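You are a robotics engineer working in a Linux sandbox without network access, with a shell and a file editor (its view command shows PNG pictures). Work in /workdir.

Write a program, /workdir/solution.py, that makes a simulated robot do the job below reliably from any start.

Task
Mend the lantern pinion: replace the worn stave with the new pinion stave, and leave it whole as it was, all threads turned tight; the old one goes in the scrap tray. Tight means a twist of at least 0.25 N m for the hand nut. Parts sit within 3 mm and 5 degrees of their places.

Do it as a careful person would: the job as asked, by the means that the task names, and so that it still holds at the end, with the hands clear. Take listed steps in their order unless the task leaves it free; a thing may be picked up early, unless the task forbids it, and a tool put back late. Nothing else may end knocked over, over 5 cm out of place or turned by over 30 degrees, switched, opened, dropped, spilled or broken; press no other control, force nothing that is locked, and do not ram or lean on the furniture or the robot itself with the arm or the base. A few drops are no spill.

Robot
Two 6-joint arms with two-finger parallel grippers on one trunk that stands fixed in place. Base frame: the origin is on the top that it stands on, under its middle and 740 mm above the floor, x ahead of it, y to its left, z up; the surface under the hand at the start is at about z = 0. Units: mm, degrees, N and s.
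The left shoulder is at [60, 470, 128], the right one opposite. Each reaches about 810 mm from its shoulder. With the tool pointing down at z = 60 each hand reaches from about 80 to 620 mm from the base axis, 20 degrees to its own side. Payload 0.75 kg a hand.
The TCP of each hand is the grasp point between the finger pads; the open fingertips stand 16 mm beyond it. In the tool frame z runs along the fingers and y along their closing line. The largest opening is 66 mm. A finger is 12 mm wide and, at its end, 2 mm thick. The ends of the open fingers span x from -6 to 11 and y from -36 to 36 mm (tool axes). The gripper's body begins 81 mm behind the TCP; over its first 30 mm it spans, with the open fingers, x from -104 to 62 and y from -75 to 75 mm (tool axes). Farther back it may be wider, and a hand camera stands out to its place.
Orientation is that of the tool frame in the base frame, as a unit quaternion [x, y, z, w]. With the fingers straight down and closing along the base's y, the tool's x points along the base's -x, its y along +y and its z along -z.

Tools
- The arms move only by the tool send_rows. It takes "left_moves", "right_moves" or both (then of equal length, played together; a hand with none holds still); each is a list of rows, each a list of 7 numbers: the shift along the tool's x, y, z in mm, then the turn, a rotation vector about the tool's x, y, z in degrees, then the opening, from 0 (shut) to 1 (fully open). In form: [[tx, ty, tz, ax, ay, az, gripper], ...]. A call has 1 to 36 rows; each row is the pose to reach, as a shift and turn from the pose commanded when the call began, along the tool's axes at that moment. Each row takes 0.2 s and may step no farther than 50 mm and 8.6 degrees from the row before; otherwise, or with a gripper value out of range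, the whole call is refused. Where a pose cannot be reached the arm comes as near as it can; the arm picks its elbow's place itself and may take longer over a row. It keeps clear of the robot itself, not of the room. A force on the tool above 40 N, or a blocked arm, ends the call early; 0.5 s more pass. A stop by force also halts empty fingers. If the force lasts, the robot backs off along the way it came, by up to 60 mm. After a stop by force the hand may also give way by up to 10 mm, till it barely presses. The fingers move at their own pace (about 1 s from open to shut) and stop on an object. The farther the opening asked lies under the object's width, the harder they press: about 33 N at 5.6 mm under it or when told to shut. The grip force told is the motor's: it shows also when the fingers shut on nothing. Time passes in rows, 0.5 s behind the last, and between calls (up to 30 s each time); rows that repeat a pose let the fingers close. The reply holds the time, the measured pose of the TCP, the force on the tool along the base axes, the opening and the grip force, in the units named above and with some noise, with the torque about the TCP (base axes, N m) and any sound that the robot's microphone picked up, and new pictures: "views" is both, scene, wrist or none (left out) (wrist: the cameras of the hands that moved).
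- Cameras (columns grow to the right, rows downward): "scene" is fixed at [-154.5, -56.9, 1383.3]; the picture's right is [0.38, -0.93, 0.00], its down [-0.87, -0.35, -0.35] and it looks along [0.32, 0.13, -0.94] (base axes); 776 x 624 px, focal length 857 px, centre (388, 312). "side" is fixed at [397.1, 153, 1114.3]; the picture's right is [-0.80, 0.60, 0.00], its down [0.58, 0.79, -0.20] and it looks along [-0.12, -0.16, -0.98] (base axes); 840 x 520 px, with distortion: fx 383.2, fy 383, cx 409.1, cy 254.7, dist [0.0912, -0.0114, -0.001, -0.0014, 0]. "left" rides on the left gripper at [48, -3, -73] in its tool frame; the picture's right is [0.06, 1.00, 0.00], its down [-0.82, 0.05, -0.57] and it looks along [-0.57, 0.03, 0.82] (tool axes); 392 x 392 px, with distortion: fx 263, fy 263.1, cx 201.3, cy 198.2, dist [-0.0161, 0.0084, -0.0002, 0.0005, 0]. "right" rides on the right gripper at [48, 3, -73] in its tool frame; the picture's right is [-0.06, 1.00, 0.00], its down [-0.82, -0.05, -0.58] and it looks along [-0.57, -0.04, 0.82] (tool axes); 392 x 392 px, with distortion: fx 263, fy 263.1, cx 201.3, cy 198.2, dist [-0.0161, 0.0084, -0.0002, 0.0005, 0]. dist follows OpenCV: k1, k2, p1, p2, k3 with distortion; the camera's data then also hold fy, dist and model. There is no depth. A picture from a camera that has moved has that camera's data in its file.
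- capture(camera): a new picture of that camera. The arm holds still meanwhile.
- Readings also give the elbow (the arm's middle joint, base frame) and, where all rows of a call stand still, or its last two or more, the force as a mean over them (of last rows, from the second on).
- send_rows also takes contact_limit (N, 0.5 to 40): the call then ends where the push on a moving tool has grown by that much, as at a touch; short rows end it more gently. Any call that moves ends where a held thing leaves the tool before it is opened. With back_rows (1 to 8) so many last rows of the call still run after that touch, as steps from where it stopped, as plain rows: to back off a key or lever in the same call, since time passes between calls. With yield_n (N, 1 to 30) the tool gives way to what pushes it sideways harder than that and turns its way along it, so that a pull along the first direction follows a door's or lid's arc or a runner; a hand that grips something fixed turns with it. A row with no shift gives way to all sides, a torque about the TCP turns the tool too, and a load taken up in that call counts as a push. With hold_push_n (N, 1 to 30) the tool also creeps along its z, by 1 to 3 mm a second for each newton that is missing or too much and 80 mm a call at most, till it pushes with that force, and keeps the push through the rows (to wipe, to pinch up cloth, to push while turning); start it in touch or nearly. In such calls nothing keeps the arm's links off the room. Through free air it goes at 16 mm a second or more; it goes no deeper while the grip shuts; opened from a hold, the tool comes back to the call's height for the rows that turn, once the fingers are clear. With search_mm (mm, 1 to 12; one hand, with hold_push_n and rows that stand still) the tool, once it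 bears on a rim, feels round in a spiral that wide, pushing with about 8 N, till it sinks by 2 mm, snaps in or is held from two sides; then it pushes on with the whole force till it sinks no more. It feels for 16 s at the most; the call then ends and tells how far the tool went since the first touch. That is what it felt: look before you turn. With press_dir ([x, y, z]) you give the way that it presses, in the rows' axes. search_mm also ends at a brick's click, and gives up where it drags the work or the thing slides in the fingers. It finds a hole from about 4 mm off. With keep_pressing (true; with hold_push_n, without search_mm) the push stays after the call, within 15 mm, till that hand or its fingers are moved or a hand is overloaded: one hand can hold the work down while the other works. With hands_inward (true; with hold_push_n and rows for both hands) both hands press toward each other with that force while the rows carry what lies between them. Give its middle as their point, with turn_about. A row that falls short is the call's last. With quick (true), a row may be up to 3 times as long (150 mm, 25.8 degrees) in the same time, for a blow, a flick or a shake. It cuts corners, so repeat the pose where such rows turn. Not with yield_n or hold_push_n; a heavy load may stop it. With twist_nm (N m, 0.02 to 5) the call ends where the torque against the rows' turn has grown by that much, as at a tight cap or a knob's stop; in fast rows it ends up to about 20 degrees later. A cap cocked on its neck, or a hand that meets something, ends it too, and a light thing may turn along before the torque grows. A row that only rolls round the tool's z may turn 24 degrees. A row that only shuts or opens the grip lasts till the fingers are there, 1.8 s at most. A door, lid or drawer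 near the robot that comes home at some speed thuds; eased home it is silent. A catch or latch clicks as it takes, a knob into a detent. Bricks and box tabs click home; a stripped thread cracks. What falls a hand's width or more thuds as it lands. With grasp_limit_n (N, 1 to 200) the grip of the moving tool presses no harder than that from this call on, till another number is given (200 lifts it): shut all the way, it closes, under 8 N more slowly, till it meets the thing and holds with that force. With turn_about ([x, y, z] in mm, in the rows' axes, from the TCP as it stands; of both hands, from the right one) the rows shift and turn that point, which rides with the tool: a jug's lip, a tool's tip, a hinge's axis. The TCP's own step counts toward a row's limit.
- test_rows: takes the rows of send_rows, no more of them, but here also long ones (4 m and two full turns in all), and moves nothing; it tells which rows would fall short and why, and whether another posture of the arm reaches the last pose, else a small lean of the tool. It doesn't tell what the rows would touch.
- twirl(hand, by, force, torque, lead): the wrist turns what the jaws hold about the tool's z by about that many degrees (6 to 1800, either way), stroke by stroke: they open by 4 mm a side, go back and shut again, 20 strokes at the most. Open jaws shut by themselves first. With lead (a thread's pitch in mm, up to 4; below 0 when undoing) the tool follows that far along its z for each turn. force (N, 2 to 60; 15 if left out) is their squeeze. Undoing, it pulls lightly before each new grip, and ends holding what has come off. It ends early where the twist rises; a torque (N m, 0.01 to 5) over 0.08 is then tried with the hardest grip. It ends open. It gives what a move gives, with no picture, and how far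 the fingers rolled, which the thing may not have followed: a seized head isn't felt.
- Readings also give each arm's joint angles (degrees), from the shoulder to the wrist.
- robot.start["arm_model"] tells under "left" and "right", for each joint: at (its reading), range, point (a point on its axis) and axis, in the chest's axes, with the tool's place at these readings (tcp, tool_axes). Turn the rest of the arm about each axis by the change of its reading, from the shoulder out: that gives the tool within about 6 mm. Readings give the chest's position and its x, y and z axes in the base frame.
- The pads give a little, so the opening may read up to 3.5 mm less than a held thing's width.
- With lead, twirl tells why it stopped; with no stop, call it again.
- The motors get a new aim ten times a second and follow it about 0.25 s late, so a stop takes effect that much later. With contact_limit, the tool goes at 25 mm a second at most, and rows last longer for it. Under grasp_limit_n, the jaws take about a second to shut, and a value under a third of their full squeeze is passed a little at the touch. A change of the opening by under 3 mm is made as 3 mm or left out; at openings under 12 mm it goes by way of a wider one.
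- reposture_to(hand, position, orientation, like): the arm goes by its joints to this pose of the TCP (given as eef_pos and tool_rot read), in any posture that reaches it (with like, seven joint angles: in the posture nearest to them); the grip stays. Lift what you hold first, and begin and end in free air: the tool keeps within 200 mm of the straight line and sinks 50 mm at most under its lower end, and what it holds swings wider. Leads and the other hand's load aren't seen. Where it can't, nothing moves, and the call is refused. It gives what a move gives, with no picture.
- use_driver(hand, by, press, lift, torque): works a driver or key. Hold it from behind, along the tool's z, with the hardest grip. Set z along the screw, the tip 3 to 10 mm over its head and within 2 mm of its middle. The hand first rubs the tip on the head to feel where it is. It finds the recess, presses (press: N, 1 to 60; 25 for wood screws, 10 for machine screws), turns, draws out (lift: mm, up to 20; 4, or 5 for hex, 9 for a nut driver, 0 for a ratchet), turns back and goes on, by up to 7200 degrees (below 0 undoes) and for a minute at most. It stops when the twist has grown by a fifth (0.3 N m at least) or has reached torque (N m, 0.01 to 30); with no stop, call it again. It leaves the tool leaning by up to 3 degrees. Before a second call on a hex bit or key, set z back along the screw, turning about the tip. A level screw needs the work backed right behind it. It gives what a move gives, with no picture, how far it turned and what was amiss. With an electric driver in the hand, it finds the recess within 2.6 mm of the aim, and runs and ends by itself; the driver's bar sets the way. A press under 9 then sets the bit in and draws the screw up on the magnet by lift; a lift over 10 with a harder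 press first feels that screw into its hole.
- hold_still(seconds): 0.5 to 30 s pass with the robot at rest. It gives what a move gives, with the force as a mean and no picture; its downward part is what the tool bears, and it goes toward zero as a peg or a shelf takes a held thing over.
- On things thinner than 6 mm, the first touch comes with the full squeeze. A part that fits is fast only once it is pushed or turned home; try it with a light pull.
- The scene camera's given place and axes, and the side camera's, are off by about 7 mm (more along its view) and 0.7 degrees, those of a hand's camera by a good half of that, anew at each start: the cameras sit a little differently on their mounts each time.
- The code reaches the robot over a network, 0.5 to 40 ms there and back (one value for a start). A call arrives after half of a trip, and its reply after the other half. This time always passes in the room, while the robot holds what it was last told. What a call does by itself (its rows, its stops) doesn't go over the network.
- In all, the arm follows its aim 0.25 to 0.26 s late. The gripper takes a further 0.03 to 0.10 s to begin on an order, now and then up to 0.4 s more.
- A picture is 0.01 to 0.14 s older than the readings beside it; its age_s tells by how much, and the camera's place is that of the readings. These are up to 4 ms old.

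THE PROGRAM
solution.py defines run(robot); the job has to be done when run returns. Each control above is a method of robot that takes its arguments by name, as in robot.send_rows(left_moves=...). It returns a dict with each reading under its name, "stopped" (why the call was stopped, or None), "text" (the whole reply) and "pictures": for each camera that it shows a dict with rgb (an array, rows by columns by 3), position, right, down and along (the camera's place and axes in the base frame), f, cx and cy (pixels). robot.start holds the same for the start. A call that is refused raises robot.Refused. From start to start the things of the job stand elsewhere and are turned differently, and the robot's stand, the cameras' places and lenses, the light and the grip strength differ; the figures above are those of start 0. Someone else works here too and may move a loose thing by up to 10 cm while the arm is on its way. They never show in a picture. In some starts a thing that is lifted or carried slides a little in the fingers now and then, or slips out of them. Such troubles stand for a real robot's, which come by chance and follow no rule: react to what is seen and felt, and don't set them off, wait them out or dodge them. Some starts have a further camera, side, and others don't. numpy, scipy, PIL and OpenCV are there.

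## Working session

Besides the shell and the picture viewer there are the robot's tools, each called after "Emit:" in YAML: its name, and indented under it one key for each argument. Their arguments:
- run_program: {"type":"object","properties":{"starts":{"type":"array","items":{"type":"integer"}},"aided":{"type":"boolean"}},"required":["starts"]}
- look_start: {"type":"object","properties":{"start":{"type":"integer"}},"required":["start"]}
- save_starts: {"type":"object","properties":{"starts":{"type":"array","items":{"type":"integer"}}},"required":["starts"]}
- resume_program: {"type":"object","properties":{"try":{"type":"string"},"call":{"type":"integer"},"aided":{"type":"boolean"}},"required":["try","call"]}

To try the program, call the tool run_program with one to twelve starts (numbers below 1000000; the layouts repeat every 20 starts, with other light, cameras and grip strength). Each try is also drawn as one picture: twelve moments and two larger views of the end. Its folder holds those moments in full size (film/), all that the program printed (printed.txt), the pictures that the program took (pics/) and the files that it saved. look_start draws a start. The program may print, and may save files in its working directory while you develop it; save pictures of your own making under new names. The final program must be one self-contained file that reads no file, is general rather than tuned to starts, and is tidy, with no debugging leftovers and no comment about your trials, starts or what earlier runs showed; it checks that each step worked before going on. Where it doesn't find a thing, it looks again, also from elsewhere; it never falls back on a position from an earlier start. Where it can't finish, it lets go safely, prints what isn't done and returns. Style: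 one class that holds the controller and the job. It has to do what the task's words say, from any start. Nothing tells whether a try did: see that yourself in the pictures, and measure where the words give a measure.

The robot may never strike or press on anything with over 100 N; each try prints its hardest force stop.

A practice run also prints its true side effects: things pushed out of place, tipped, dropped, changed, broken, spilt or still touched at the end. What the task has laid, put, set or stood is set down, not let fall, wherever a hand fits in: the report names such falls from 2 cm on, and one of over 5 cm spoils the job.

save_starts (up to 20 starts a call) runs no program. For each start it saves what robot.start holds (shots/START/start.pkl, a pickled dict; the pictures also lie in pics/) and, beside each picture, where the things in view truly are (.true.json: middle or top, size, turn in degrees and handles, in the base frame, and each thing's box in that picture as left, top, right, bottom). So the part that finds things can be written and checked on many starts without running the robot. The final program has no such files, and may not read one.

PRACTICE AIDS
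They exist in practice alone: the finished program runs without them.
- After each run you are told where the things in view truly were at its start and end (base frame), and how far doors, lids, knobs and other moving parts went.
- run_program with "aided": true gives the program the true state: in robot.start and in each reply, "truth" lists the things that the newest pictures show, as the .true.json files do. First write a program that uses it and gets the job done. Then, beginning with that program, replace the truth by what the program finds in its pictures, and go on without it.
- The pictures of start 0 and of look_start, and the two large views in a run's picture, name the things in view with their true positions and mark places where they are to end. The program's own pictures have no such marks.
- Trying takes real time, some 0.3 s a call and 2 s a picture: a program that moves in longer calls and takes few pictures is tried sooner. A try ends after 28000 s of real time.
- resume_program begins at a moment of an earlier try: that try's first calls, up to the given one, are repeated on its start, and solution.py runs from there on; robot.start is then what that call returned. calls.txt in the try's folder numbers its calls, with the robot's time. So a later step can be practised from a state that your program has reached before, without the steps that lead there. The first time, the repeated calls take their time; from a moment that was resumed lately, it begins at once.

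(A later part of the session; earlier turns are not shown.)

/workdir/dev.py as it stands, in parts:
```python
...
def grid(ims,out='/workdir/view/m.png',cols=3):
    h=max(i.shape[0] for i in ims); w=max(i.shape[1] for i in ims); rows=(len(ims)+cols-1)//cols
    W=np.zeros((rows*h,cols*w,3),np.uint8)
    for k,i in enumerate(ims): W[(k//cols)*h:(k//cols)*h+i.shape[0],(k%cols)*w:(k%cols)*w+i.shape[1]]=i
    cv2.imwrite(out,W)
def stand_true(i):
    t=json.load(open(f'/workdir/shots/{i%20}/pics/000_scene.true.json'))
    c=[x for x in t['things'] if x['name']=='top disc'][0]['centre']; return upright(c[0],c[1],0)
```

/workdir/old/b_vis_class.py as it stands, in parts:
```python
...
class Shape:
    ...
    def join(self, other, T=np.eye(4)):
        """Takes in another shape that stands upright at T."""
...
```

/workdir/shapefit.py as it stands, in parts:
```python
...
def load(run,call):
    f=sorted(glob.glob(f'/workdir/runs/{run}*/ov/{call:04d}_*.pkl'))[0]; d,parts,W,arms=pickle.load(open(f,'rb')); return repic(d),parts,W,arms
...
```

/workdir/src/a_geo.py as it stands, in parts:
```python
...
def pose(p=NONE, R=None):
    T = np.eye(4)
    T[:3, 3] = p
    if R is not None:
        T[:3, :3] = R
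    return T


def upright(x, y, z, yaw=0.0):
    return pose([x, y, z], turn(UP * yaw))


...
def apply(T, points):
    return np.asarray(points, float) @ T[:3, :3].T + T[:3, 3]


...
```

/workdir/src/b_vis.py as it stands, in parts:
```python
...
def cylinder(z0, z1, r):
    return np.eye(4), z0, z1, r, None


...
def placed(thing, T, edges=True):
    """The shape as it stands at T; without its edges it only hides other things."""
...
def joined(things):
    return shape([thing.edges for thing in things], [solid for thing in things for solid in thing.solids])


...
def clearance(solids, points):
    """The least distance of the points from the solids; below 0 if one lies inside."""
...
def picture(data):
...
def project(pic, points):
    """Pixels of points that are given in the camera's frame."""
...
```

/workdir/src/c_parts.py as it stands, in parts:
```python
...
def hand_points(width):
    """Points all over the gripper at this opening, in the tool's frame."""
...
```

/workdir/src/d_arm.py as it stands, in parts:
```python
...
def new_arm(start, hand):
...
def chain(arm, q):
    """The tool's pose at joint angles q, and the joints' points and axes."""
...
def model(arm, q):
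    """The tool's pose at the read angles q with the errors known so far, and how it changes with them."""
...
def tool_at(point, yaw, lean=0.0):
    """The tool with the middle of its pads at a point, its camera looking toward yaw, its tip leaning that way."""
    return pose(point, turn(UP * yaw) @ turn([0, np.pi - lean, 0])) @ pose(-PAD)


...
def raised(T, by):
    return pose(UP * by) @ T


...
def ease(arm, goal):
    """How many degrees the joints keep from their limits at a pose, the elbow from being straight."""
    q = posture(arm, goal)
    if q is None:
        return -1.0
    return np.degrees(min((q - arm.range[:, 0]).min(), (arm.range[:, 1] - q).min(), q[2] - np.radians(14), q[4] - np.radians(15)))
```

View /workdir/view/m.png

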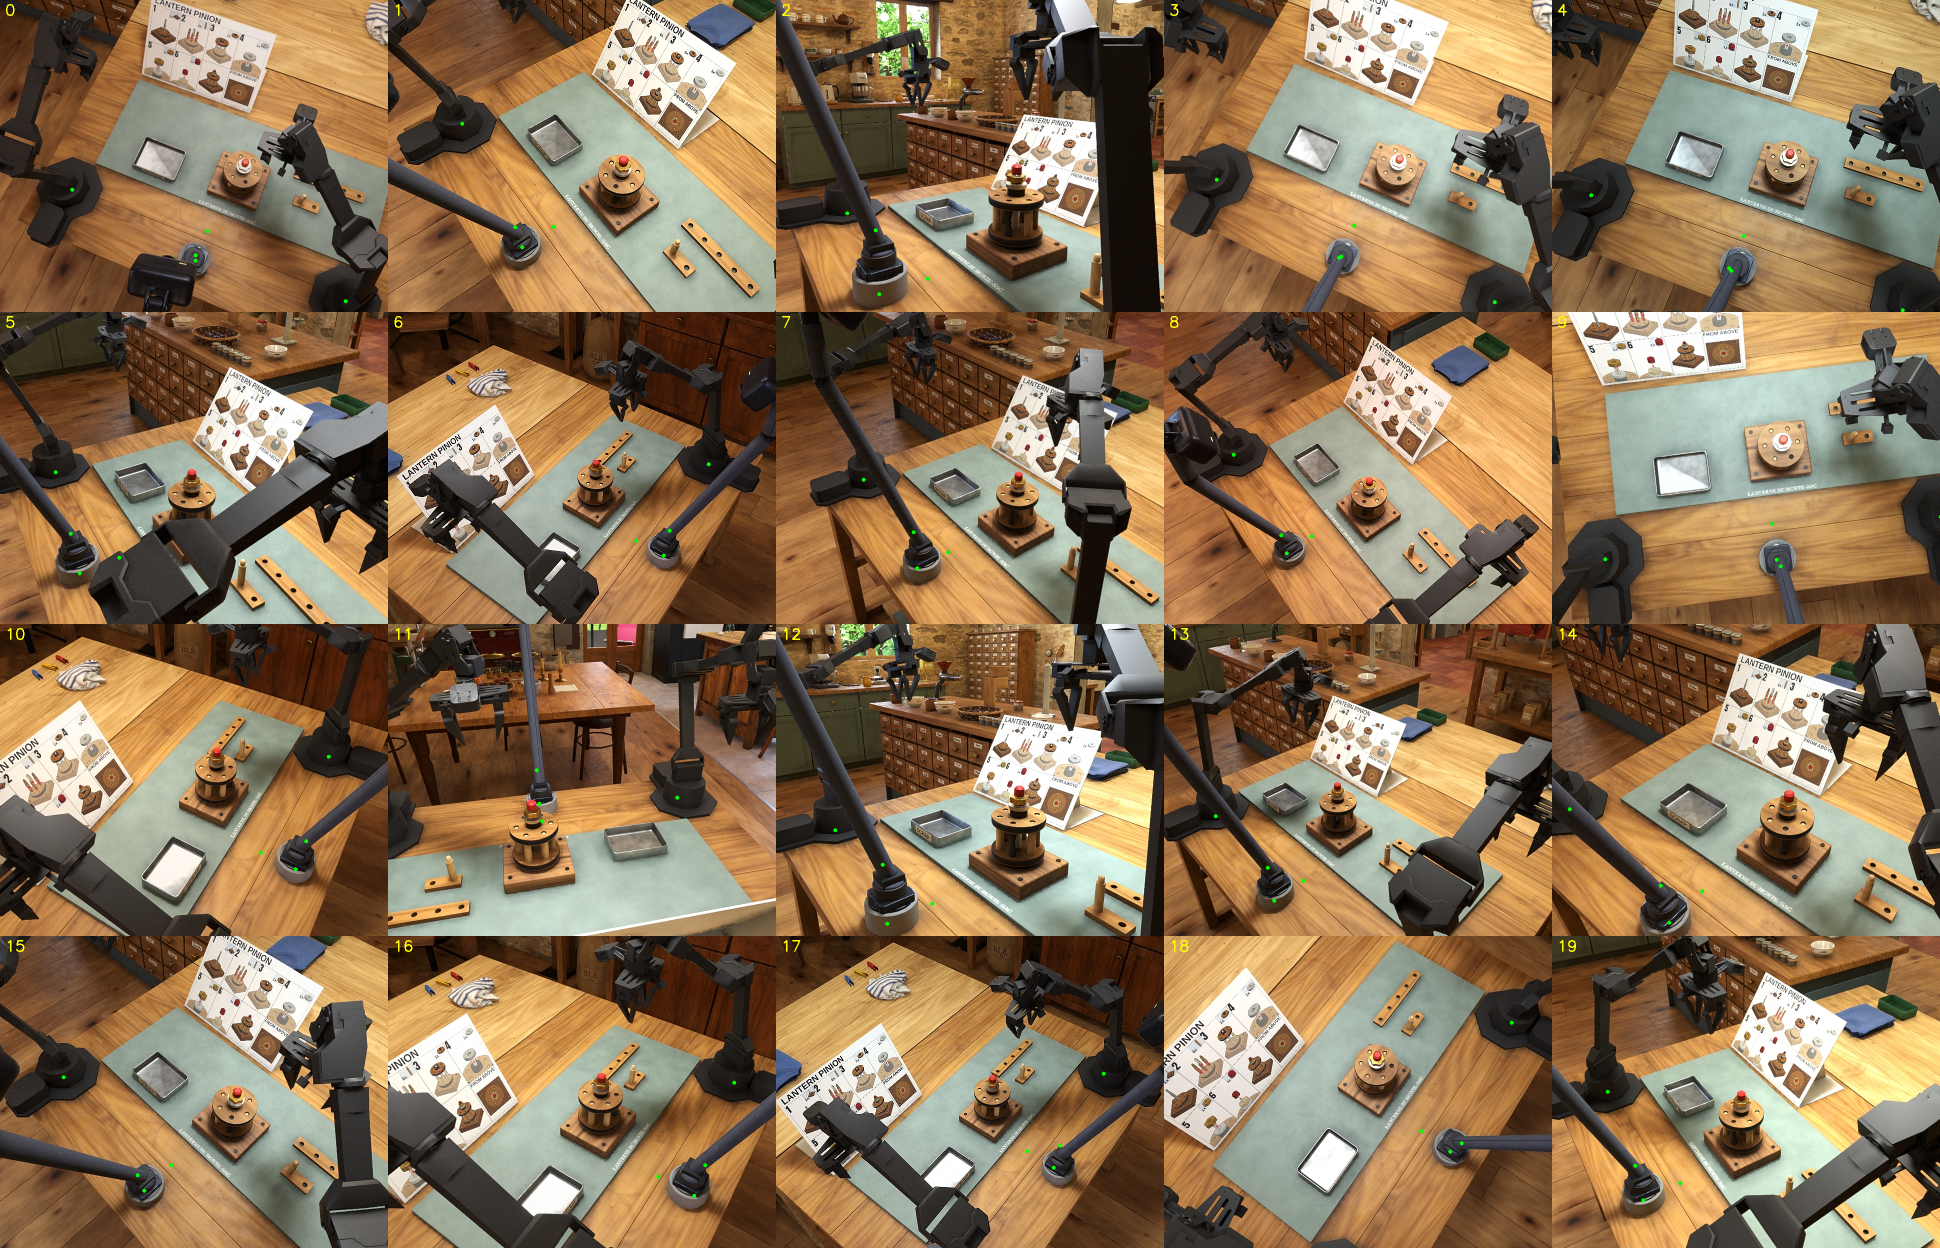

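```bash
cd /workdir; cat > t4.py <<'E'
from dev import *
st=pickle.load(open('shots/0/start.pkl','rb')); L=new_arm(st,'left'); R=new_arm(st,'right')
print(np.degrees(L.range))
for Y in (-90,-40,60):
    S=upright(290,Y,0); T=S@pose(SOCKETS[3])
    sol=joined([placed(STAND,S,False)]+[placed(STAVE,S@pose(SOCKETS[k]),False) for k in range(6) if k!=3]).solids+[cylinder(0,90,55),cylinder(0,600,25),box(290,Y,0,12,400,600)]
    for grip,op in((68,32),(79,26)):
        hand=hand_points(op); print('Y',Y,'grip',grip,' rows yaw, cols lean 20..80: room/ease')
        for yaw in range(-70,11,10):
            row=[]
            for lean in range(20,81,10):
                G=tool_at(apply(T,UP*grip),np.radians(yaw),np.radians(lean))
                room=min(clearance(sol,apply(G,hand)+s) for s in(NONE,UP*20)); e=min(ease(L,G),ease(L,raised(G,35)))
                row.append(f'{room:5.1f}/{e:3.0f}')
            print(f'{yaw:4d}',' '.join(row))
E
python t4.py
```

```text
[[-175.  175.]
 [-104.   70.]
 [   2.  178.]
 [-175.  175.]
 [-105.  126.]
 [-175.  175.]]
Y -90 grip 68  rows yaw, cols lean 20..80: room/ease
 -70  -4.5/ 22  -4.3/ 37  -3.6/ 20  -1.1/  3  -1.7/-13  -3.2/-31  -3.6/ -1
 -60  -5.1/ 21  -3.6/ 37  -0.6/ 23  -2.8/  8  -3.3/ -1  -5.8/ -1  -5.5/ -1
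 -50  -4.7/ 17   1.3/ 35  -0.6/ 28  -3.8/ 16  -5.8/ -1  -5.0/ -1  -6.8/ -1
 -40   0.6/ 10  -1.3/ 33  -4.4/ 35  -5.7/ -1  -5.4/ -1  -8.0/ -1  -7.8/ -1
 -30   1.7/ -1  -1.3/ 29  -0.9/ 34  -2.0/ -1  -2.1/ -1  -2.1/ -1  -3.0/ -1
 -20   3.7/ -1   2.5/ 18   2.7/  5   1.8/ -1   1.7/ -1   2.0/ -1   1.6/ -1
 -10   5.8/ -1   5.3/ -1   5.8/  4   5.6/ -1   6.1/ -1   6.3/ -1   6.2/ -1
   0   7.0/ -1   7.1/ -1   7.7/ -1   8.7/ -1   9.0/  1   9.1/ -1   9.4/ -1
  10   7.7/ -1   8.3/ -1   9.2/ -1  10.5/ -1  10.9/ -1  11.4/ -1  11.8/ -1
Y -90 grip 79  rows yaw, cols lean 20..80: room/ease
 -70  -4.7/ 18  -4.2/ 38  -1.3/ 22   3.6/  5  -1.2/ -6  -2.3/-29  -3.3/ -1
 -60  -4.2/ 16  -3.1/ 37   4.3/ 24   3.5/  9  -1.2/ -1  -2.9/ -1  -2.6/ -1
 -50  -4.9/ 12   3.3/ 36   5.6/ 30   1.1/ -1  -1.2/ -1  -1.5/ -1  -2.9/ -1
 -40   1.0/ -1   6.4/ 33   3.1/ 37   1.1/ -1  -3.2/ -1  -3.3/ -1  -3.2/ -1
 -30   7.4/ -1   6.4/ 26   3.9/ 35   3.1/ -1   2.9/ -1   1.8/ -1   0.1/ -1
 -20   9.7/ -1   8.9/ 13   8.0/  7   7.4/ -1   7.1/ -1   6.0/ -1   5.2/ -1
 -10  12.3/ -1  11.8/ -1  11.4/  6  11.4/ -1  10.9/ -1  10.1/ -1   7.7/ -1
   0  13.8/ -1  14.0/ -1  14.0/ -1  14.1/ -1  13.9/  3  13.4/ -1  13.0/ -1
  10  14.1/ -1  14.6/ -1  15.1/ -1  15.8/ -1  16.1/ -1  15.7/ -1  15.2/ -1
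Y -40 grip 68  rows yaw, cols lean 20..80: room/ease
 -70  -4.5/ 41  -4.3/ 32  -3.6/ 15  -1.1/ -2  -1.7/ -1  -3.2/-36  -3.6/ -1
 -60  -5.1/ 41  -3.6/ 33  -0.6/ 17  -2.8/  3  -3.3/ -2  -5.8/ -1  -5.5/ -1
 -50  -4.7/ 40   1.3/ 36  -0.6/ 22  -3.8/ 12  -5.8/ -1  -5.0/ -1  -6.8/ -1
 -40   0.6/ 38  -1.3/ 40  -4.4/ 29  -5.7/ -1  -5.4/ -1  -8.0/ -1  -7.8/ -1
 -30   1.7/ 37  -1.3/ 42  -0.9/ 38  -2.0/ -1  -2.1/ -1  -2.1/ -1  -3.0/ -1
 -20   3.7/ 34   2.5/ 38   2.7/ 41   1.8/ -1   1.7/ -1  -5.0/ -1  -8.7/ -1
 -10   5.8/ 29   5.3/ 35   5.8/ -1   5.6/ -1   6.1/ -1  -3.4/ -1  -7.1/ -1
   0   7.0/ 21   7.1/ 30   7.7/  4   8.7/ -1   5.0/ -1  -3.7/ -1  -6.1/ -1
  10   7.7/  5   8.3/ 16   9.2/ 10  10.5/ -1  10.9/ -1  11.4/ -1  11.8/ -1
Y -40 grip 79  rows yaw, cols lean 20..80: room/ease
 -70  -4.7/ 41  -4.2/ 34  -1.3/ 17   3.6/  0  -1.2/ -1  -2.3/-34  -3.3/ -1
 -60  -4.2/ 41  -3.1/ 35   4.3/ 19   3.5/  4  -1.2/ -3  -2.9/ -1  -2.6/ -1
 -50  -4.9/ 40   3.3/ 38   5.6/ 24   1.1/ 13  -1.2/ -1  -1.5/ -1  -2.9/ -1
 -40   1.0/ 39   6.4/ 42   3.1/ 31   1.1/ -1  -3.2/ -1  -3.3/ -1  -3.2/ -1
 -30   7.4/ 36   6.4/ 42   3.9/ 39   3.1/ -1   2.9/ -1   1.8/ -1   0.1/ -1
 -20   9.7/ 32   8.9/ 39   8.0/ -1   7.4/ -1   6.1/ -1  -5.0/ -1  -8.7/ -1
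 -10  12.3/ 26  11.8/ 35  11.4/  1  11.4/ -1   7.5/ -1  -3.4/ -1  -7.1/ -1
   0  13.8/ 16  14.0/ 27  14.0/  6  14.1/ -1   5.0/ -1  -3.7/ -1  -6.1/ -1
  10  14.1/ -1  14.6/ 10  15.1/ 10  15.8/  1  16.1/ -1  15.7/ -1  15.2/ -1
Y 60 grip 68  rows yaw, cols lean 20..80: room/ease
 -70  -4.5/ 39  -4.3/ 24  -3.6/  9  -1.1/-24  -1.7/-26  -3.2/-43  -3.6/-61
 -60  -5.1/ 39  -3.6/ 24  -0.6/  9  -2.8/ -5  -3.3/ -7  -5.8/-44  -5.5/ -1
 -50  -4.7/ 40   1.3/ 27  -0.6/ 14  -3.8/  5  -5.8/  6  -5.0/ -1  -6.8/ -1
 -40   0.6/ 42  -1.3/ 31  -4.4/ 21  -5.7/ 16  -5.4/ -1  -8.0/ -1  -7.8/ -1
 -30   1.7/ 45  -1.3/ 36  -0.9/ 29  -2.0/ -1  -2.1/ -1  -2.1/ -1  -3.0/ -1
 -20   3.7/ 49   2.5/ 42   2.7/ 38   1.8/ -1   1.7/ -1   2.0/ -1   1.6/ -1
 -10   5.8/ 52   5.3/ 49   5.8/ 46   5.6/ -1   6.1/ -1   6.3/ -1   6.2/ -1
   0   7.0/ 47   7.1/ 50   7.7/ 51   8.7/ -1   1.2/ -1  -9.4/ -1 -12.8/ -1
  10   7.7/ 43   8.3/ 44   9.2/ 44  10.5/ -1   3.7/ -1  -7.4/ -1 -11.1/ -1
Y 60 grip 79  rows yaw, cols lean 20..80: room/ease
 -70  -4.7/ 41  -4.2/ 26  -1.3/ 11   3.6/ -4  -1.2/-24  -2.3/-41  -3.3/-59
 -60  -4.2/ 41  -3.1/ 26   4.3/ 11   3.5/ -3  -1.2/ -7  -2.9/-41  -2.6/ -1
 -50  -4.9/ 42   3.3/ 29   5.6/ 16   1.1/  6  -1.2/  7  -1.5/ -1  -2.9/ -1
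 -40   1.0/ 44   6.4/ 33   3.1/ 23   1.1/ 17  -3.2/ -1  -3.3/ -1  -3.2/ -1
 -30   7.4/ 47   6.4/ 38   3.9/ 31   3.1/ -1   2.9/ -1   1.8/ -1   0.1/ -1
 -20   9.7/ 51   8.9/ 44   8.0/ 39   7.4/ -1   7.1/ -1   6.0/ -1   5.2/ -1
 -10  12.3/ 50  11.8/ 50  11.4/ 48  11.4/ -1  10.9/ -1  10.1/ -1   9.6/ -1
   0  13.8/ 45  14.0/ 49  14.0/ 50  14.1/ -1   1.2/ -1  -9.4/ -1 -12.8/ -1
  10  14.1/ 41  14.6/ 42  15.1/ 42  15.8/ -1   3.7/ -1  -7.4/ -1 -11.1/ -1
```

```bash
cd /workdir; cat > t5.py <<'E'
from dev import *
st=pickle.load(open('shots/0/start.pkl','rb')); L=new_arm(st,'left')
T,p,a=chain(L,np.zeros(6)); print(T); print(p); print(a)
T,p,a=chain(L,np.radians([0,20,70,0,80,0])); print(T); print(p)
t=time.time()
for i in range(100): model(L,np.zeros(6))
print(time.time()-t); t=time.time()
for i in range(100): chain(L,np.zeros(6))
print(time.time()-t); print(len(hand_points(40)))
E
python t5.py; grep -v "  steer" runs/013_start0/log.txt | cut -c1-220 | tail -50; cat old/* 2>/dev/null | head -0; ls old runs/013_start0
```

```text
[[  1.     0.    -0.   119.19]
 [ -0.     1.    -0.   470.04]
 [  0.     0.     1.   927.85]
 [  0.     0.     0.     1.  ]]
[[ 59.81 470.02  80.  ]
 [ 59.81 470.02 128.  ]
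 [119.36 470.09 428.04]
 [119.4  470.05 628.09]
 [119.33 470.04 728.04]
 [119.27 469.99 832.84]]
[[ 0.  0. -1.]
 [-0.  1.  0.]
 [-0.  1.  0.]
 [-0.  0. -1.]
 [-0.  1.  0.]
 [-0.  0. -1.]]
[[ -0.98  -0.     0.17 553.22]
 [ -0.     1.     0.   470.28]
 [ -0.17  -0.    -0.98 192.87]
 [  0.     0.     0.     1.  ]]
[[ 59.81 470.02  80.  ]
 [ 59.81 470.02 128.  ]
 [218.39 470.13 389.58]
 [418.44 470.2  389.54]
 [518.39 470.23 389.61]
 [536.65 470.2  286.41]]
0.042258262634277344
0.011406898498535156
1492
[260 292s] shut tool [289.1 -41.1 183.7] w 40.0 32.7 F [-0.8 -0.2  3.7] held [289.7 -40.  167.9] [([290.0, -40.0, 172.0], -98.0, 0)]
[260 292s] MARK washershut call 260
[276 304s] True
[277 305s] look right 124 132 moved [ 0.44  0.12 -0.13] strain 3.0
[278 305s] look left 278 383 moved [-0.05 -0.12  0.06] strain 2.6
[278 305s] lifted tool [290.7 -40.  206.2] w 40.0 32.6 F [-2.4 -5.7 -3.7] held [291.3 -39.  190.4] [([292.0, -38.0, 194.0], -97.0, 1)]
[290 314s] True
[291 315s] look right 127 143 moved [ 0.3   0.04 -0.09] strain 2.4
[292 316s] look left 287 382 moved [-0.05 -0.12  0.05] strain 2.6
[292 316s] off tool [288.9 -40.5 235.9] w 40.0 32.7 F [-1.2 -1.1 -8.7] held [289.6 -39.4 220.1] [([290.0, -39.0, 224.0], -97.0, 0)]
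[293 319s] look right 236 255 moved [ 0.68 -0.08  0.48] strain 2.2
[294 321s] look right 82 102 moved [ 0.18  0.21 -0.24] strain 1.2
[312 335s] False
[313 335s] look right 47 79 moved [0. 0. 0.] strain 1.3
[313 335s] down tool [ 220.2 -274.6   29. ] w 39.9 32.6 F [-15.9  -8.8  27.2] held [ 221.2 -273.5   13.2] [([221.0, -273.0, 18.0], -109.0, 1)]
[315 338s] look right 83 121 moved [-0.12  0.1  -0.29] strain 0.9
[316 340s] look right 105 131 moved [-0.12 -0.02 -0.07] strain 1.2
[316 340s] [([221.0, -273.0, 16.0], -108.0, 0)] [ 221.2  -273.52   12.  ]
[317 342s] look right 343 376 moved [0.28 0.09 0.2 ] strain 1.2
[317 342s] MARK washerdown call 317
[317 342s] grip option disc [ 7.1 15.  20. ] 46
[318 346s] look right 157 167 moved [ 0.83 -0.05 -0.09] strain 3.0
[319 347s] look right 154 163 moved [ 0.24  0.29 -0.01] strain 1.7
[330 355s] True
[331 356s] look right 152 165 moved [ 0.53  0.32 -0.04] strain 1.9
[339 361s] True
[340 362s] look right 126 142 moved [ 0.16  0.16 -0.04] strain 0.9
[341 363s] look left 272 382 moved [-0.04 -0.1   0.04] strain 2.5
[343 365s] look right 17 18 moved [0. 0. 0.] strain 0.7
[343 365s] shut tool [289.6 -39.7 169.5] w 36.1 32.8 F [1.4 2.2 5.8] held [289.6 -39.9 134. ] [([291.0, -38.0, 151.0], -88.0, 0)]
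[343 365s] MARK discshut call 343
[364 380s] True
[365 381s] look right 22 24 moved [0. 0. 0.] strain 0.4
[366 382s] look left 170 202 moved [-0.02 -0.08  0.02] strain 2.4
[366 382s] lifted tool [291.  -40.  190.2] w 34.6 33.8 F [ 8.5 15.3 -1.3] held [290.7 -40.3 154.7] [([292.0, -38.0, 172.0], -80.0, 4)]
[385 396s] True
[386 396s] look right 16 16 moved [0. 0. 0.] strain 0.3
[387 397s] look left 173 204 moved [-0.01 -0.07  0.02] strain 2.4
[387 397s] off tool [290.4 -40.6 250.9] w 34.6 33.1 F [ -4.   -7.8 -11.3] held [290.3 -40.6 215.4] [([292.0, -38.0, 233.0], -80.0, 0)]
[388 401s] look right 30 32 moved [0. 0. 0.] strain 1.9
[389 404s] look right 31 34 moved [0. 0. 0.] strain 1.2
[406 416s] True
[407 416s] look right 49 49 moved [ 0.13 -0.65 -0.  ] strain 1.4
[407 416s] down tool [ 302.4 -409.5   46.8] w 34.6 32.9 F [-4.9 -2.6 24.8] held [ 302.8 -409.2   11.3] [([304.0, -409.0, 29.0], -127.0, 0)]
[409 420s] look right 140 203 moved [ 1.1   0.14 -0.45] strain 2.0
[410 421s] look right 154 234 moved [ 0.08  0.   -0.08] strain 0.7
[410 421s] [([304.0, -409.0, 29.0], -127.0, 0)] [ 302.84 -409.21   12.  ]
[411 424s] look right 219 253 moved [ 0.12 -0.08 -0.12] strain 1.1
[411 424s] MARK discdown call 411
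[412 424s] look left 226 303 moved [ 0.   -0.08  0.01] strain 3.0
old:
b_vis_class.py
dev_class.py

runs/013_start0:
calls.txt
film
film.png
log.txt
mark_discdown.pkl
mark_discshut.pkl
mark_nutdown.pkl
mark_washerdown.pkl
mark_washershut.pkl
ov
pics
printed.txt
solution.py
```

```bash
cd /workdir; cat > t6.py <<'E'
from dev import *
ims=[]
for i in (0,2,10,11,14,18,16,9):
    st=pickle.load(open(f'shots/{i}/start.pkl','rb')); pic=picture(st['pictures']['scene'])
    t=[x for x in json.load(open(f'shots/{i}/pics/000_scene.true.json'))['things'] if x['name']=='scrap tray' and 'box' in x][0]
    b=t['box']; c=(b[0]+b[2])//2,(b[1]+b[3])//2; h=80
    im=cv2.getRectSubPix(pic.rgb[:,:,::-1].copy(),(2*h,2*h),c); ims.append(cv2.resize(im,None,fx=3,fy=3,interpolation=cv2.INTER_CUBIC))
grid(ims,cols=4)
E
python t6.py
```

```text
Traceback (most recent call last):
  File "/workdir/t6.py", line 5, in <module>
    t=[x for x in json.load(open(f'shots/{i}/pics/000_scene.true.json'))['things'] if x['name']=='scrap tray' and 'box' in x][0]
      ~~~~~~~~~~~~~~~~~~~~~~~~~~~~~~~~~~~~~~~~~~~~~~~~~~~~~~~~~~~~~~~~~~~~~~~~~~~~~~~~~~~~~~~~~~~~~~~~~~~~~~~~~~~~~~~~~~~~~~~^^^
IndexError: list index out of range
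```

View /workdir/view/m.png

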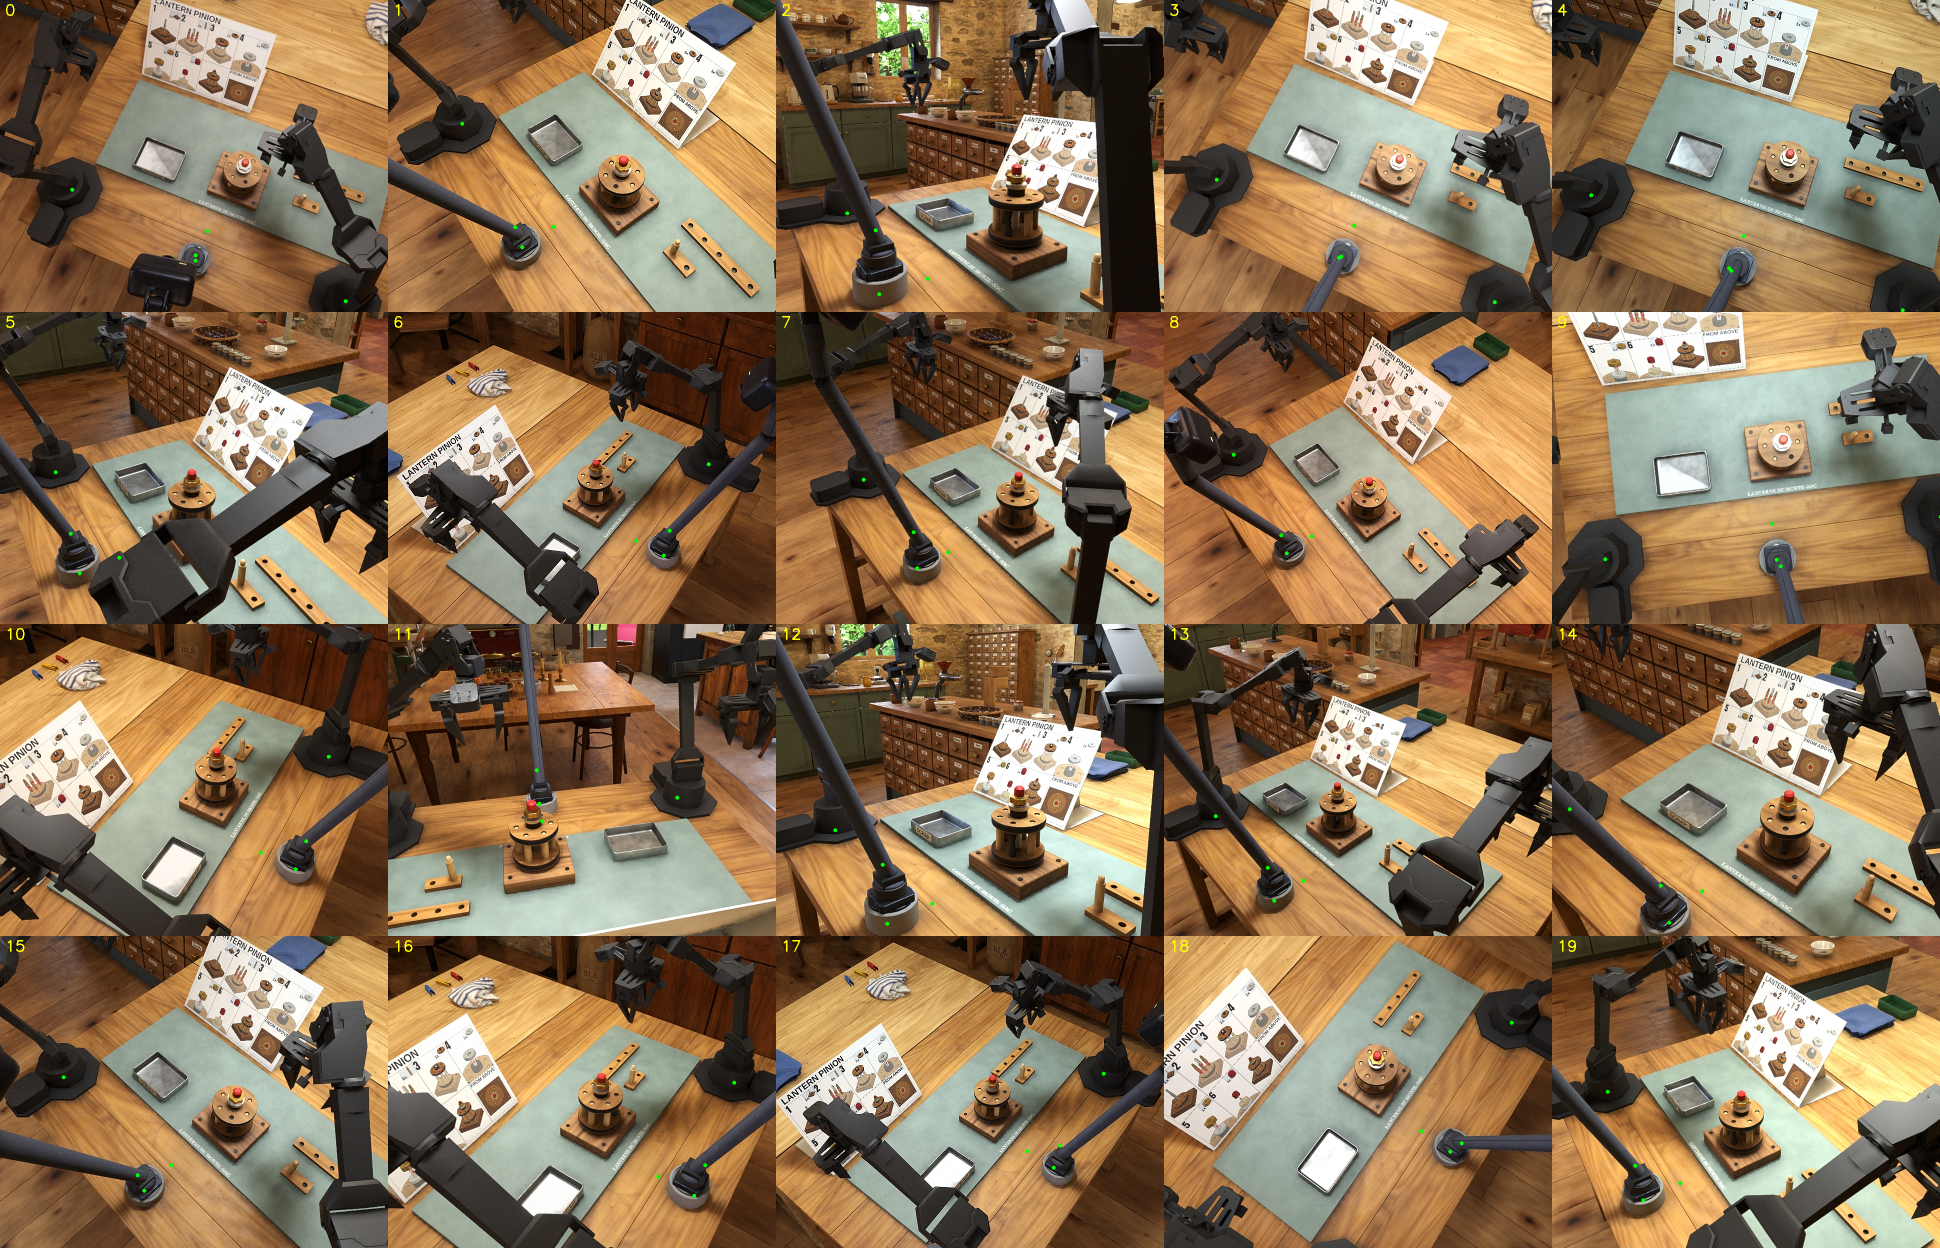

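```bash
cd /workdir; cat > t6.py <<'E'
from dev import *
ims=[]
for i in (0,2,10,11,14,18):
    st=pickle.load(open(f'shots/{i}/start.pkl','rb')); pic=picture(st['pictures']['scene'])
    c=project(pic,apply(inv(pic.eye)@stand_true(i),[-30,270,28])); h=80
    im=cv2.getRectSubPix(pic.rgb[:,:,::-1].copy(),(2*h,2*h),tuple(c)); ims.append(cv2.resize(im,None,fx=2.5,fy=2.5,interpolation=cv2.INTER_CUBIC))
grid(ims,cols=3)
E
python t6.py && echo ok
```

```text
ok
```

View /workdir/view/m.png

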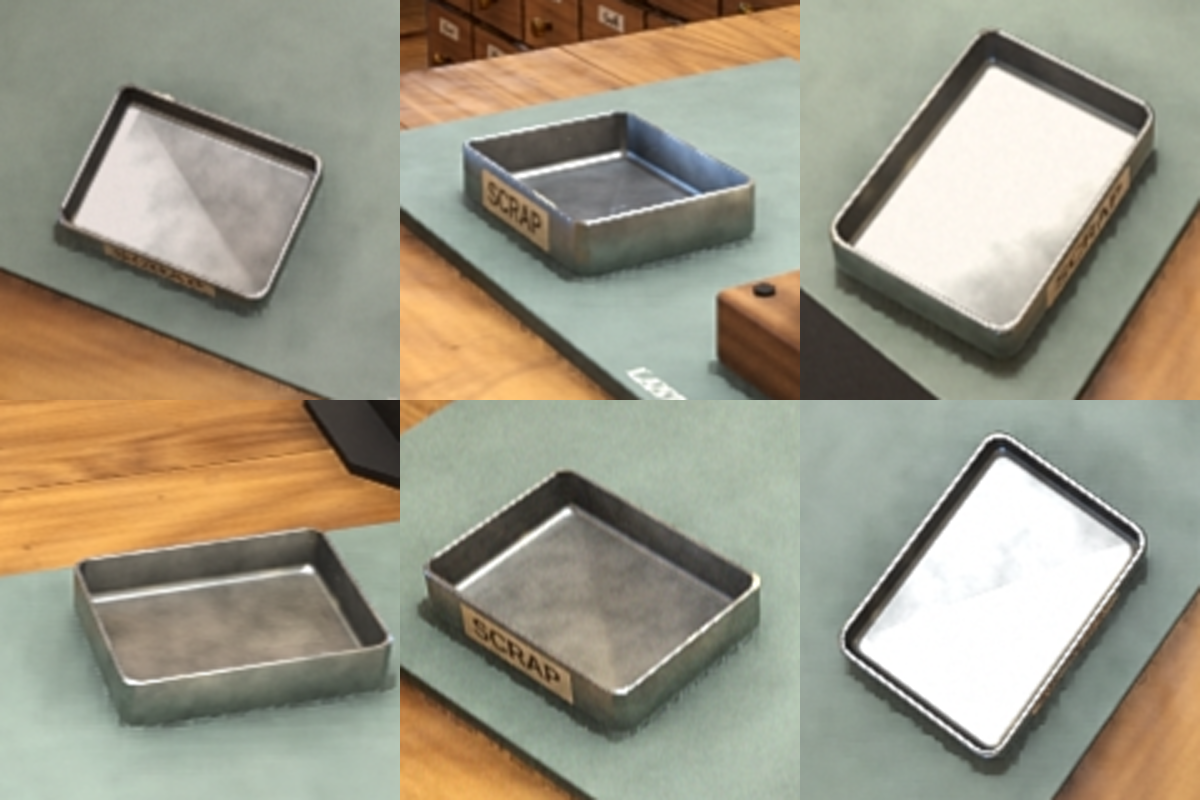

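```bash
cd /workdir; cat runs/011_start0/solution.py; echo ------; cat runs/012_start0/solution.py; echo -----; grep -v "  steer" runs/012_start0/log.txt | cut -c1-260 | head -30; cat t2.py
```

```text
import sys; sys.path.insert(0,'/workdir')
from harness import *
def run(robot):
    s=Dev.load(robot,'/workdir/runs/009_start0/mark_nut0.pkl'); W=s.stand; P=s.parts
    arm,obs=s.arms['right'],s.arms['left']; C=W[:3,3]
    def yaw(): T=s.tool(arm); return np.arctan2(-T[1,0],-T[0,0])
    def st(tag): s.note(tag,'tool',s.tool(arm)[:3,3].round(1),'yaw',np.degrees(yaw()).round(1),'roll',np.degrees(arm.q[5]).round(1),'w',arm.width,arm.squeeze,'F',arm.force,'M',s.reply['right_moment'],s.true_of('hand nut'))
    st('begin'); z=198
    s.grip(arm,56)
    s.roll(arm,np.degrees(yaw())+90,views='wrist'); s.look(arm,False); st('back')
    s.steer(arm,tool_at(C+UP*z,np.radians(-90))); st('steered')
    s.grip(arm,0); st('shut')
    for k in range(8): s.roll(arm,-2); st('slow')
    s.roll(arm,-284,views='wrist'); s.look(arm,False); st('stroke')
    for k in range(7):
        s.grip(arm,56,views='wrist'); s.look(arm,False); st('open')
        s.roll(arm,300,views='wrist'); s.look(arm,False); st('back')
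        z=s.true_of('hand nut')[0][0][2]+13
        s.steer(arm,tool_at(C+UP*z,np.radians(-90))); st('steered')
        s.mark(f'str{k}')
        s.grip(arm,0); st('shut')
        s.roll(arm,-300,views='wrist'); s.look(arm,False); st('stroke'); s.look(obs)
------
import sys; sys.path.insert(0,'/workdir')
from harness import *
def run(robot):
    s=Dev.load(robot,'/workdir/runs/011_start0/mark_str5.pkl'); W=s.stand; P=s.parts
    arm,obs=s.arms['right'],s.arms['left']; C=W[:3,3]
    def yaw(): T=s.tool(arm); return np.arctan2(-T[1,0],-T[0,0])
    def st(tag): s.note(tag,'tool',s.tool(arm)[:3,3].round(1),'yaw',np.degrees(yaw()).round(1),'roll',np.degrees(arm.q[5]).round(1),'w',arm.width,arm.squeeze,'F',arm.force,'M',s.reply['right_moment'],s.true_of('hand nut'))
    def pull():
        z0=s.tool(arm)[2,3]; c0=arm.command.copy()
        for k in range(6):
            s.send(arm,[s.nudged(arm,UP*2)]); st('pull')
            if s.tool(arm)[2,3]-z0>5: s.look(obs); st('FREE'); return True
        s.send(arm,[c0]); st('eased'); return False
    for k in range(6):
        s.grip(arm,0); st('shut')
        free=False
        for h in range(2):
            s.roll(arm,-150,views='wrist'); st('stroke')
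            free=pull()
            if free: break
        if free: break
        s.grip(arm,56); s.roll(arm,300,views='wrist'); s.look(arm,False); st('back')
        z=s.true_of('hand nut')[0][0][2]+11
        s.steer(arm,tool_at(C+UP*z,np.radians(-90))); st('steered')
    s.mark('free')
    s.note(s.steer(arm,tool_at(C+UP*242,yaw()))); s.look(arm); s.look(obs); st('up'); s.mark('up')
-----
[174 209s] shut tool [290.  -40.5 207. ] yaw -89.8 roll 151.0 w 33.9 33.1 F [-10.7 -21.   -5.4] M [0.51, -0.32, 0.06] [([290.0, -40.0, 194.0], -90.0, 0)]
[175 211s] stroke tool [290.2 -39.9 208. ] yaw 59.6 roll 1.6 w 33.9 32.7 F [ -6.  -10.5  -0.6] M [0.57, 0.19, -0.1] [([290.0, -40.0, 194.0], 59.0, 0)]
[176 212s] pull tool [290.2 -39.9 208. ] yaw 59.6 roll 1.5 w 33.9 33.4 F [ -8.5 -16.3  -6.5] M [0.66, 0.01, -0.04] [([290.0, -40.0, 194.0], 59.0, 0)]
[177 213s] pull tool [290.2 -39.8 208. ] yaw 59.7 roll 1.5 w 33.9 33.2 F [-11.  -20.   -9.3] M [0.66, -0.12, -0.04] [([290.0, -40.0, 194.0], 59.0, 0)]
[178 214s] pull tool [290.2 -39.8 208. ] yaw 59.7 roll 1.5 w 33.9 33.0 F [-11.6 -20.5 -11.2] M [0.67, -0.21, -0.06] [([290.0, -40.0, 194.0], 59.0, 0)]
[179 214s] pull tool [290.2 -39.8 208. ] yaw 59.7 roll 1.5 w 33.9 33.4 F [-11.4 -21.1 -13.8] M [0.64, -0.23, -0.05] [([290.0, -40.0, 194.0], 59.0, 0)]
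[180 215s] pull tool [290.2 -39.7 208. ] yaw 59.7 roll 1.5 w 33.9 33.1 F [-12.4 -21.1 -15. ] M [0.62, -0.23, -0.05] [([290.0, -40.0, 194.0], 59.0, 0)]
[181 216s] pull tool [290.3 -39.7 208. ] yaw 59.7 roll 1.5 w 33.9 33.3 F [-12.4 -23.1 -18.6] M [0.65, -0.23, -0.06] [([290.0, -40.0, 194.0], 59.0, 0)]
[182 216s] eased tool [290.3 -39.8 207.9] yaw 59.7 roll 1.5 w 33.9 33.1 F [ 9.4 15.1 17.1] M [-0.52, 0.45, -0.04] [([290.0, -40.0, 194.0], 59.0, 0)]
[183 219s] stroke tool [289.5 -40.2 208.2] yaw -150.2 roll -148.5 w 33.9 32.9 F [ 6.9 12.6 15.8] M [-0.25, 0.51, -0.12] [([290.0, -40.0, 195.0], -151.0, 0)]
[184 219s] pull tool [289.5 -40.3 208.3] yaw -150.2 roll -148.6 w 33.9 33.0 F [0.1 0.9 4.8] M [-0.03, 0.28, -0.06] [([290.0, -40.0, 195.0], -151.0, 0)]
[185 220s] pull tool [289.5 -40.3 208.3] yaw -150.2 roll -148.6 w 33.9 33.1 F [ -7.1 -14.1  -9.3] M [0.5, 0.03, -0.05] [([290.0, -40.0, 195.0], -151.0, 0)]
[186 221s] pull tool [289.5 -40.2 208.3] yaw -150.2 roll -148.6 w 33.9 33.2 F [-11.1 -21.2 -15.9] M [0.71, -0.04, -0.1] [([290.0, -40.0, 195.0], -151.0, 0)]
[187 222s] pull tool [289.5 -40.2 208.4] yaw -150.2 roll -148.6 w 33.9 33.3 F [-11.9 -21.6 -18.3] M [0.71, -0.06, -0.06] [([290.0, -40.0, 195.0], -151.0, 0)]
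[188 222s] pull tool [289.5 -40.1 208.4] yaw -150.2 roll -148.6 w 33.9 33.1 F [-12.7 -23.7 -19.9] M [0.71, -0.02, -0.05] [([290.0, -40.0, 195.0], -151.0, 0)]
[189 223s] pull tool [289.5 -40.  208.4] yaw -150.1 roll -148.6 w 33.9 33.0 F [-12.4 -23.1 -22.7] M [0.73, -0.06, -0.09] [([290.0, -40.0, 195.0], -151.0, 0)]
[190 224s] eased tool [289.5 -40.2 208.3] yaw -150.1 roll -148.6 w 33.9 32.6 F [ 7.8 16.8 15.3] M [-0.58, 0.29, -0.07] [([290.0, -40.0, 195.0], -151.0, 0)]
[192 229s] look right 267 299 moved [-0.03 -0.    0.  ] strain 0.3
[192 229s] back tool [290.4 -38.3 208.1] yaw -89.6 roll 150.9 w 55.9 0.0 F [2.6 5.2 5.9] M [-0.3, 0.18, -0.01] [([290.0, -40.0, 195.0], -150.0, 0)]
[194 231s] steered tool [289.9 -39.6 203.6] yaw -89.7 roll 150.9 w 55.9 0.0 F [ 6.9 14.9  6.9] M [-0.31, 0.2, -0.02] [([290.0, -40.0, 195.0], -150.0, 0)]
[195 232s] shut tool [290.2 -40.  203.6] yaw -89.7 roll 150.8 w 33.9 33.0 F [-1.  -0.4  0.2] M [0.13, -0.2, 0.0] [([290.0, -40.0, 195.0], -150.0, 0)]
[196 234s] stroke tool [289.9 -40.6 204.3] yaw 59.9 roll 1.2 w 33.9 33.2 F [3.  7.6 4. ] M [-0.25, 0.09, -0.01] [([290.0, -41.0, 196.0], -1.0, 0)]
[197 235s] pull tool [289.9 -40.6 204.3] yaw 59.9 roll 1.2 w 33.9 33.0 F [-0.9 -1.6 -1.8] M [0.09, -0.16, -0.05] [([290.0, -41.0, 196.0], -1.0, 0)]
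[198 236s] pull tool [289.8 -40.7 204.4] yaw 59.9 roll 1.2 w 33.9 32.4 F [ -5.5 -10.5 -10.8] M [0.37, -0.3, -0.02] [([290.0, -41.0, 196.0], -1.0, 0)]
[199 236s] pull tool [289.5 -40.9 207.6] yaw 59.9 roll 1.2 w 33.9 33.2 F [ -8.6 -14.6 -11.4] M [0.31, -0.22, 0.04] [([290.0, -41.0, 196.0], -1.0, 0)]
[200 237s] pull tool [289.6 -41.1 211.2] yaw 59.9 roll 1.2 w 33.9 33.2 F [ -8.7 -16.  -11.1] M [0.34, -0.26, -0.01] [([290.0, -41.0, 196.0], -1.0, 0)]
[201 238s] look left 285 378 moved [ 0.01  0.01 -0.01] strain 0.3
[201 238s] FREE tool [289.6 -41.1 211.5] yaw 59.9 roll 1.2 w 33.9 32.8 F [ -7.6 -14.8 -12.2] M [0.34, -0.23, -0.03] [([289.0, -41.0, 203.0], -1.0, 0)]
[201 238s] MARK free call 201
[211 245s] True
from shapefit import *
import shapefit
def test2(run,call,thing,poses,doubt,others=(),crop=None,scale=3.4):
    pic,P,W,A=load(run,call); t=time.time(); f=hunt(pic,thing,poses(P,W,A),doubt,others); print('hunt',len(poses(P,W,A)),round(time.time()-t,2))
    return test(run,call,thing,f.T,doubt,others,reach=0,crop=crop,scale=scale)
def inhand(n,h='right',yaw=12):
    def g(P,W,A):
        L=lattice(around(4,2),around(4,2),np.radians(around(12,4)),np.radians(around(yaw,3))); z=0*L[:,0]
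        return A[h][0]@pose(PAD)@poses_of(np.c_[L[:,0],z,L[:,1]],np.c_[z,L[:,2],z])@pose(-PAD)@P[n][1]@poses_of(np.zeros((len(L),3)),np.c_[z,z,L[:,3]])
    return g
def onboard(n,yaws=[0],r=60):
    def g(P,W,A):
        L=lattice(around(r,2),around(r,2),12,0,0,np.radians(yaws)); return poses_of(L[:,:3]+np.r_[P[n][0][:2,3],0],L[:,3:])
    return g
D=joined([DISC,HUB_TOP])
ims=[test2('013',215,NUT,inhand('nut',yaw=30),spread(1.5,3)),test2('013',237,NUT,onboard('nut',np.arange(0,60,12)),spread([2,2,.2],[.2,.2,5])),test2('013',389,D,inhand('disc'),spread(1.5,3),crop=[0,0,392,250],scale=1.3)]
for c in (343,365,366,386,387): im=test2('013',c,D,inhand('disc'),spread(1.5,3)); ims+=[im] if c in(366,387) else []
test2('013',410,D,onboard('disc',np.arange(0,60,6),20),spread([2,2,.2],[.2,.2,5]))
test('013',258,WASHER,upright(290,-40,168),spread([.2,.2,2],.2))
test('013',258,D,upright(290,-40,134),spread([.2,.2,2],.2))
W1=upright(291,-39,0)
ims.append(test('013',412,joined([SHAFT]+[placed(STAVE,pose(k)) for k in SOCKETS[[0,1,2,4,5]]]),W1,spread([1,1,1],.3),[cylinder(0,0,1)],crop=[125,125,275,310],scale=2.75))
test('013',412,STAND,W1,spread([1,1,.1],.1))
test('013',387,joined([SHAFT]+[placed(STAVE,pose(k)) for k in SOCKETS[[0,1,2,4,5]]]),W1,spread([1,1,1],.3))
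grid(ims,cols=3)
```

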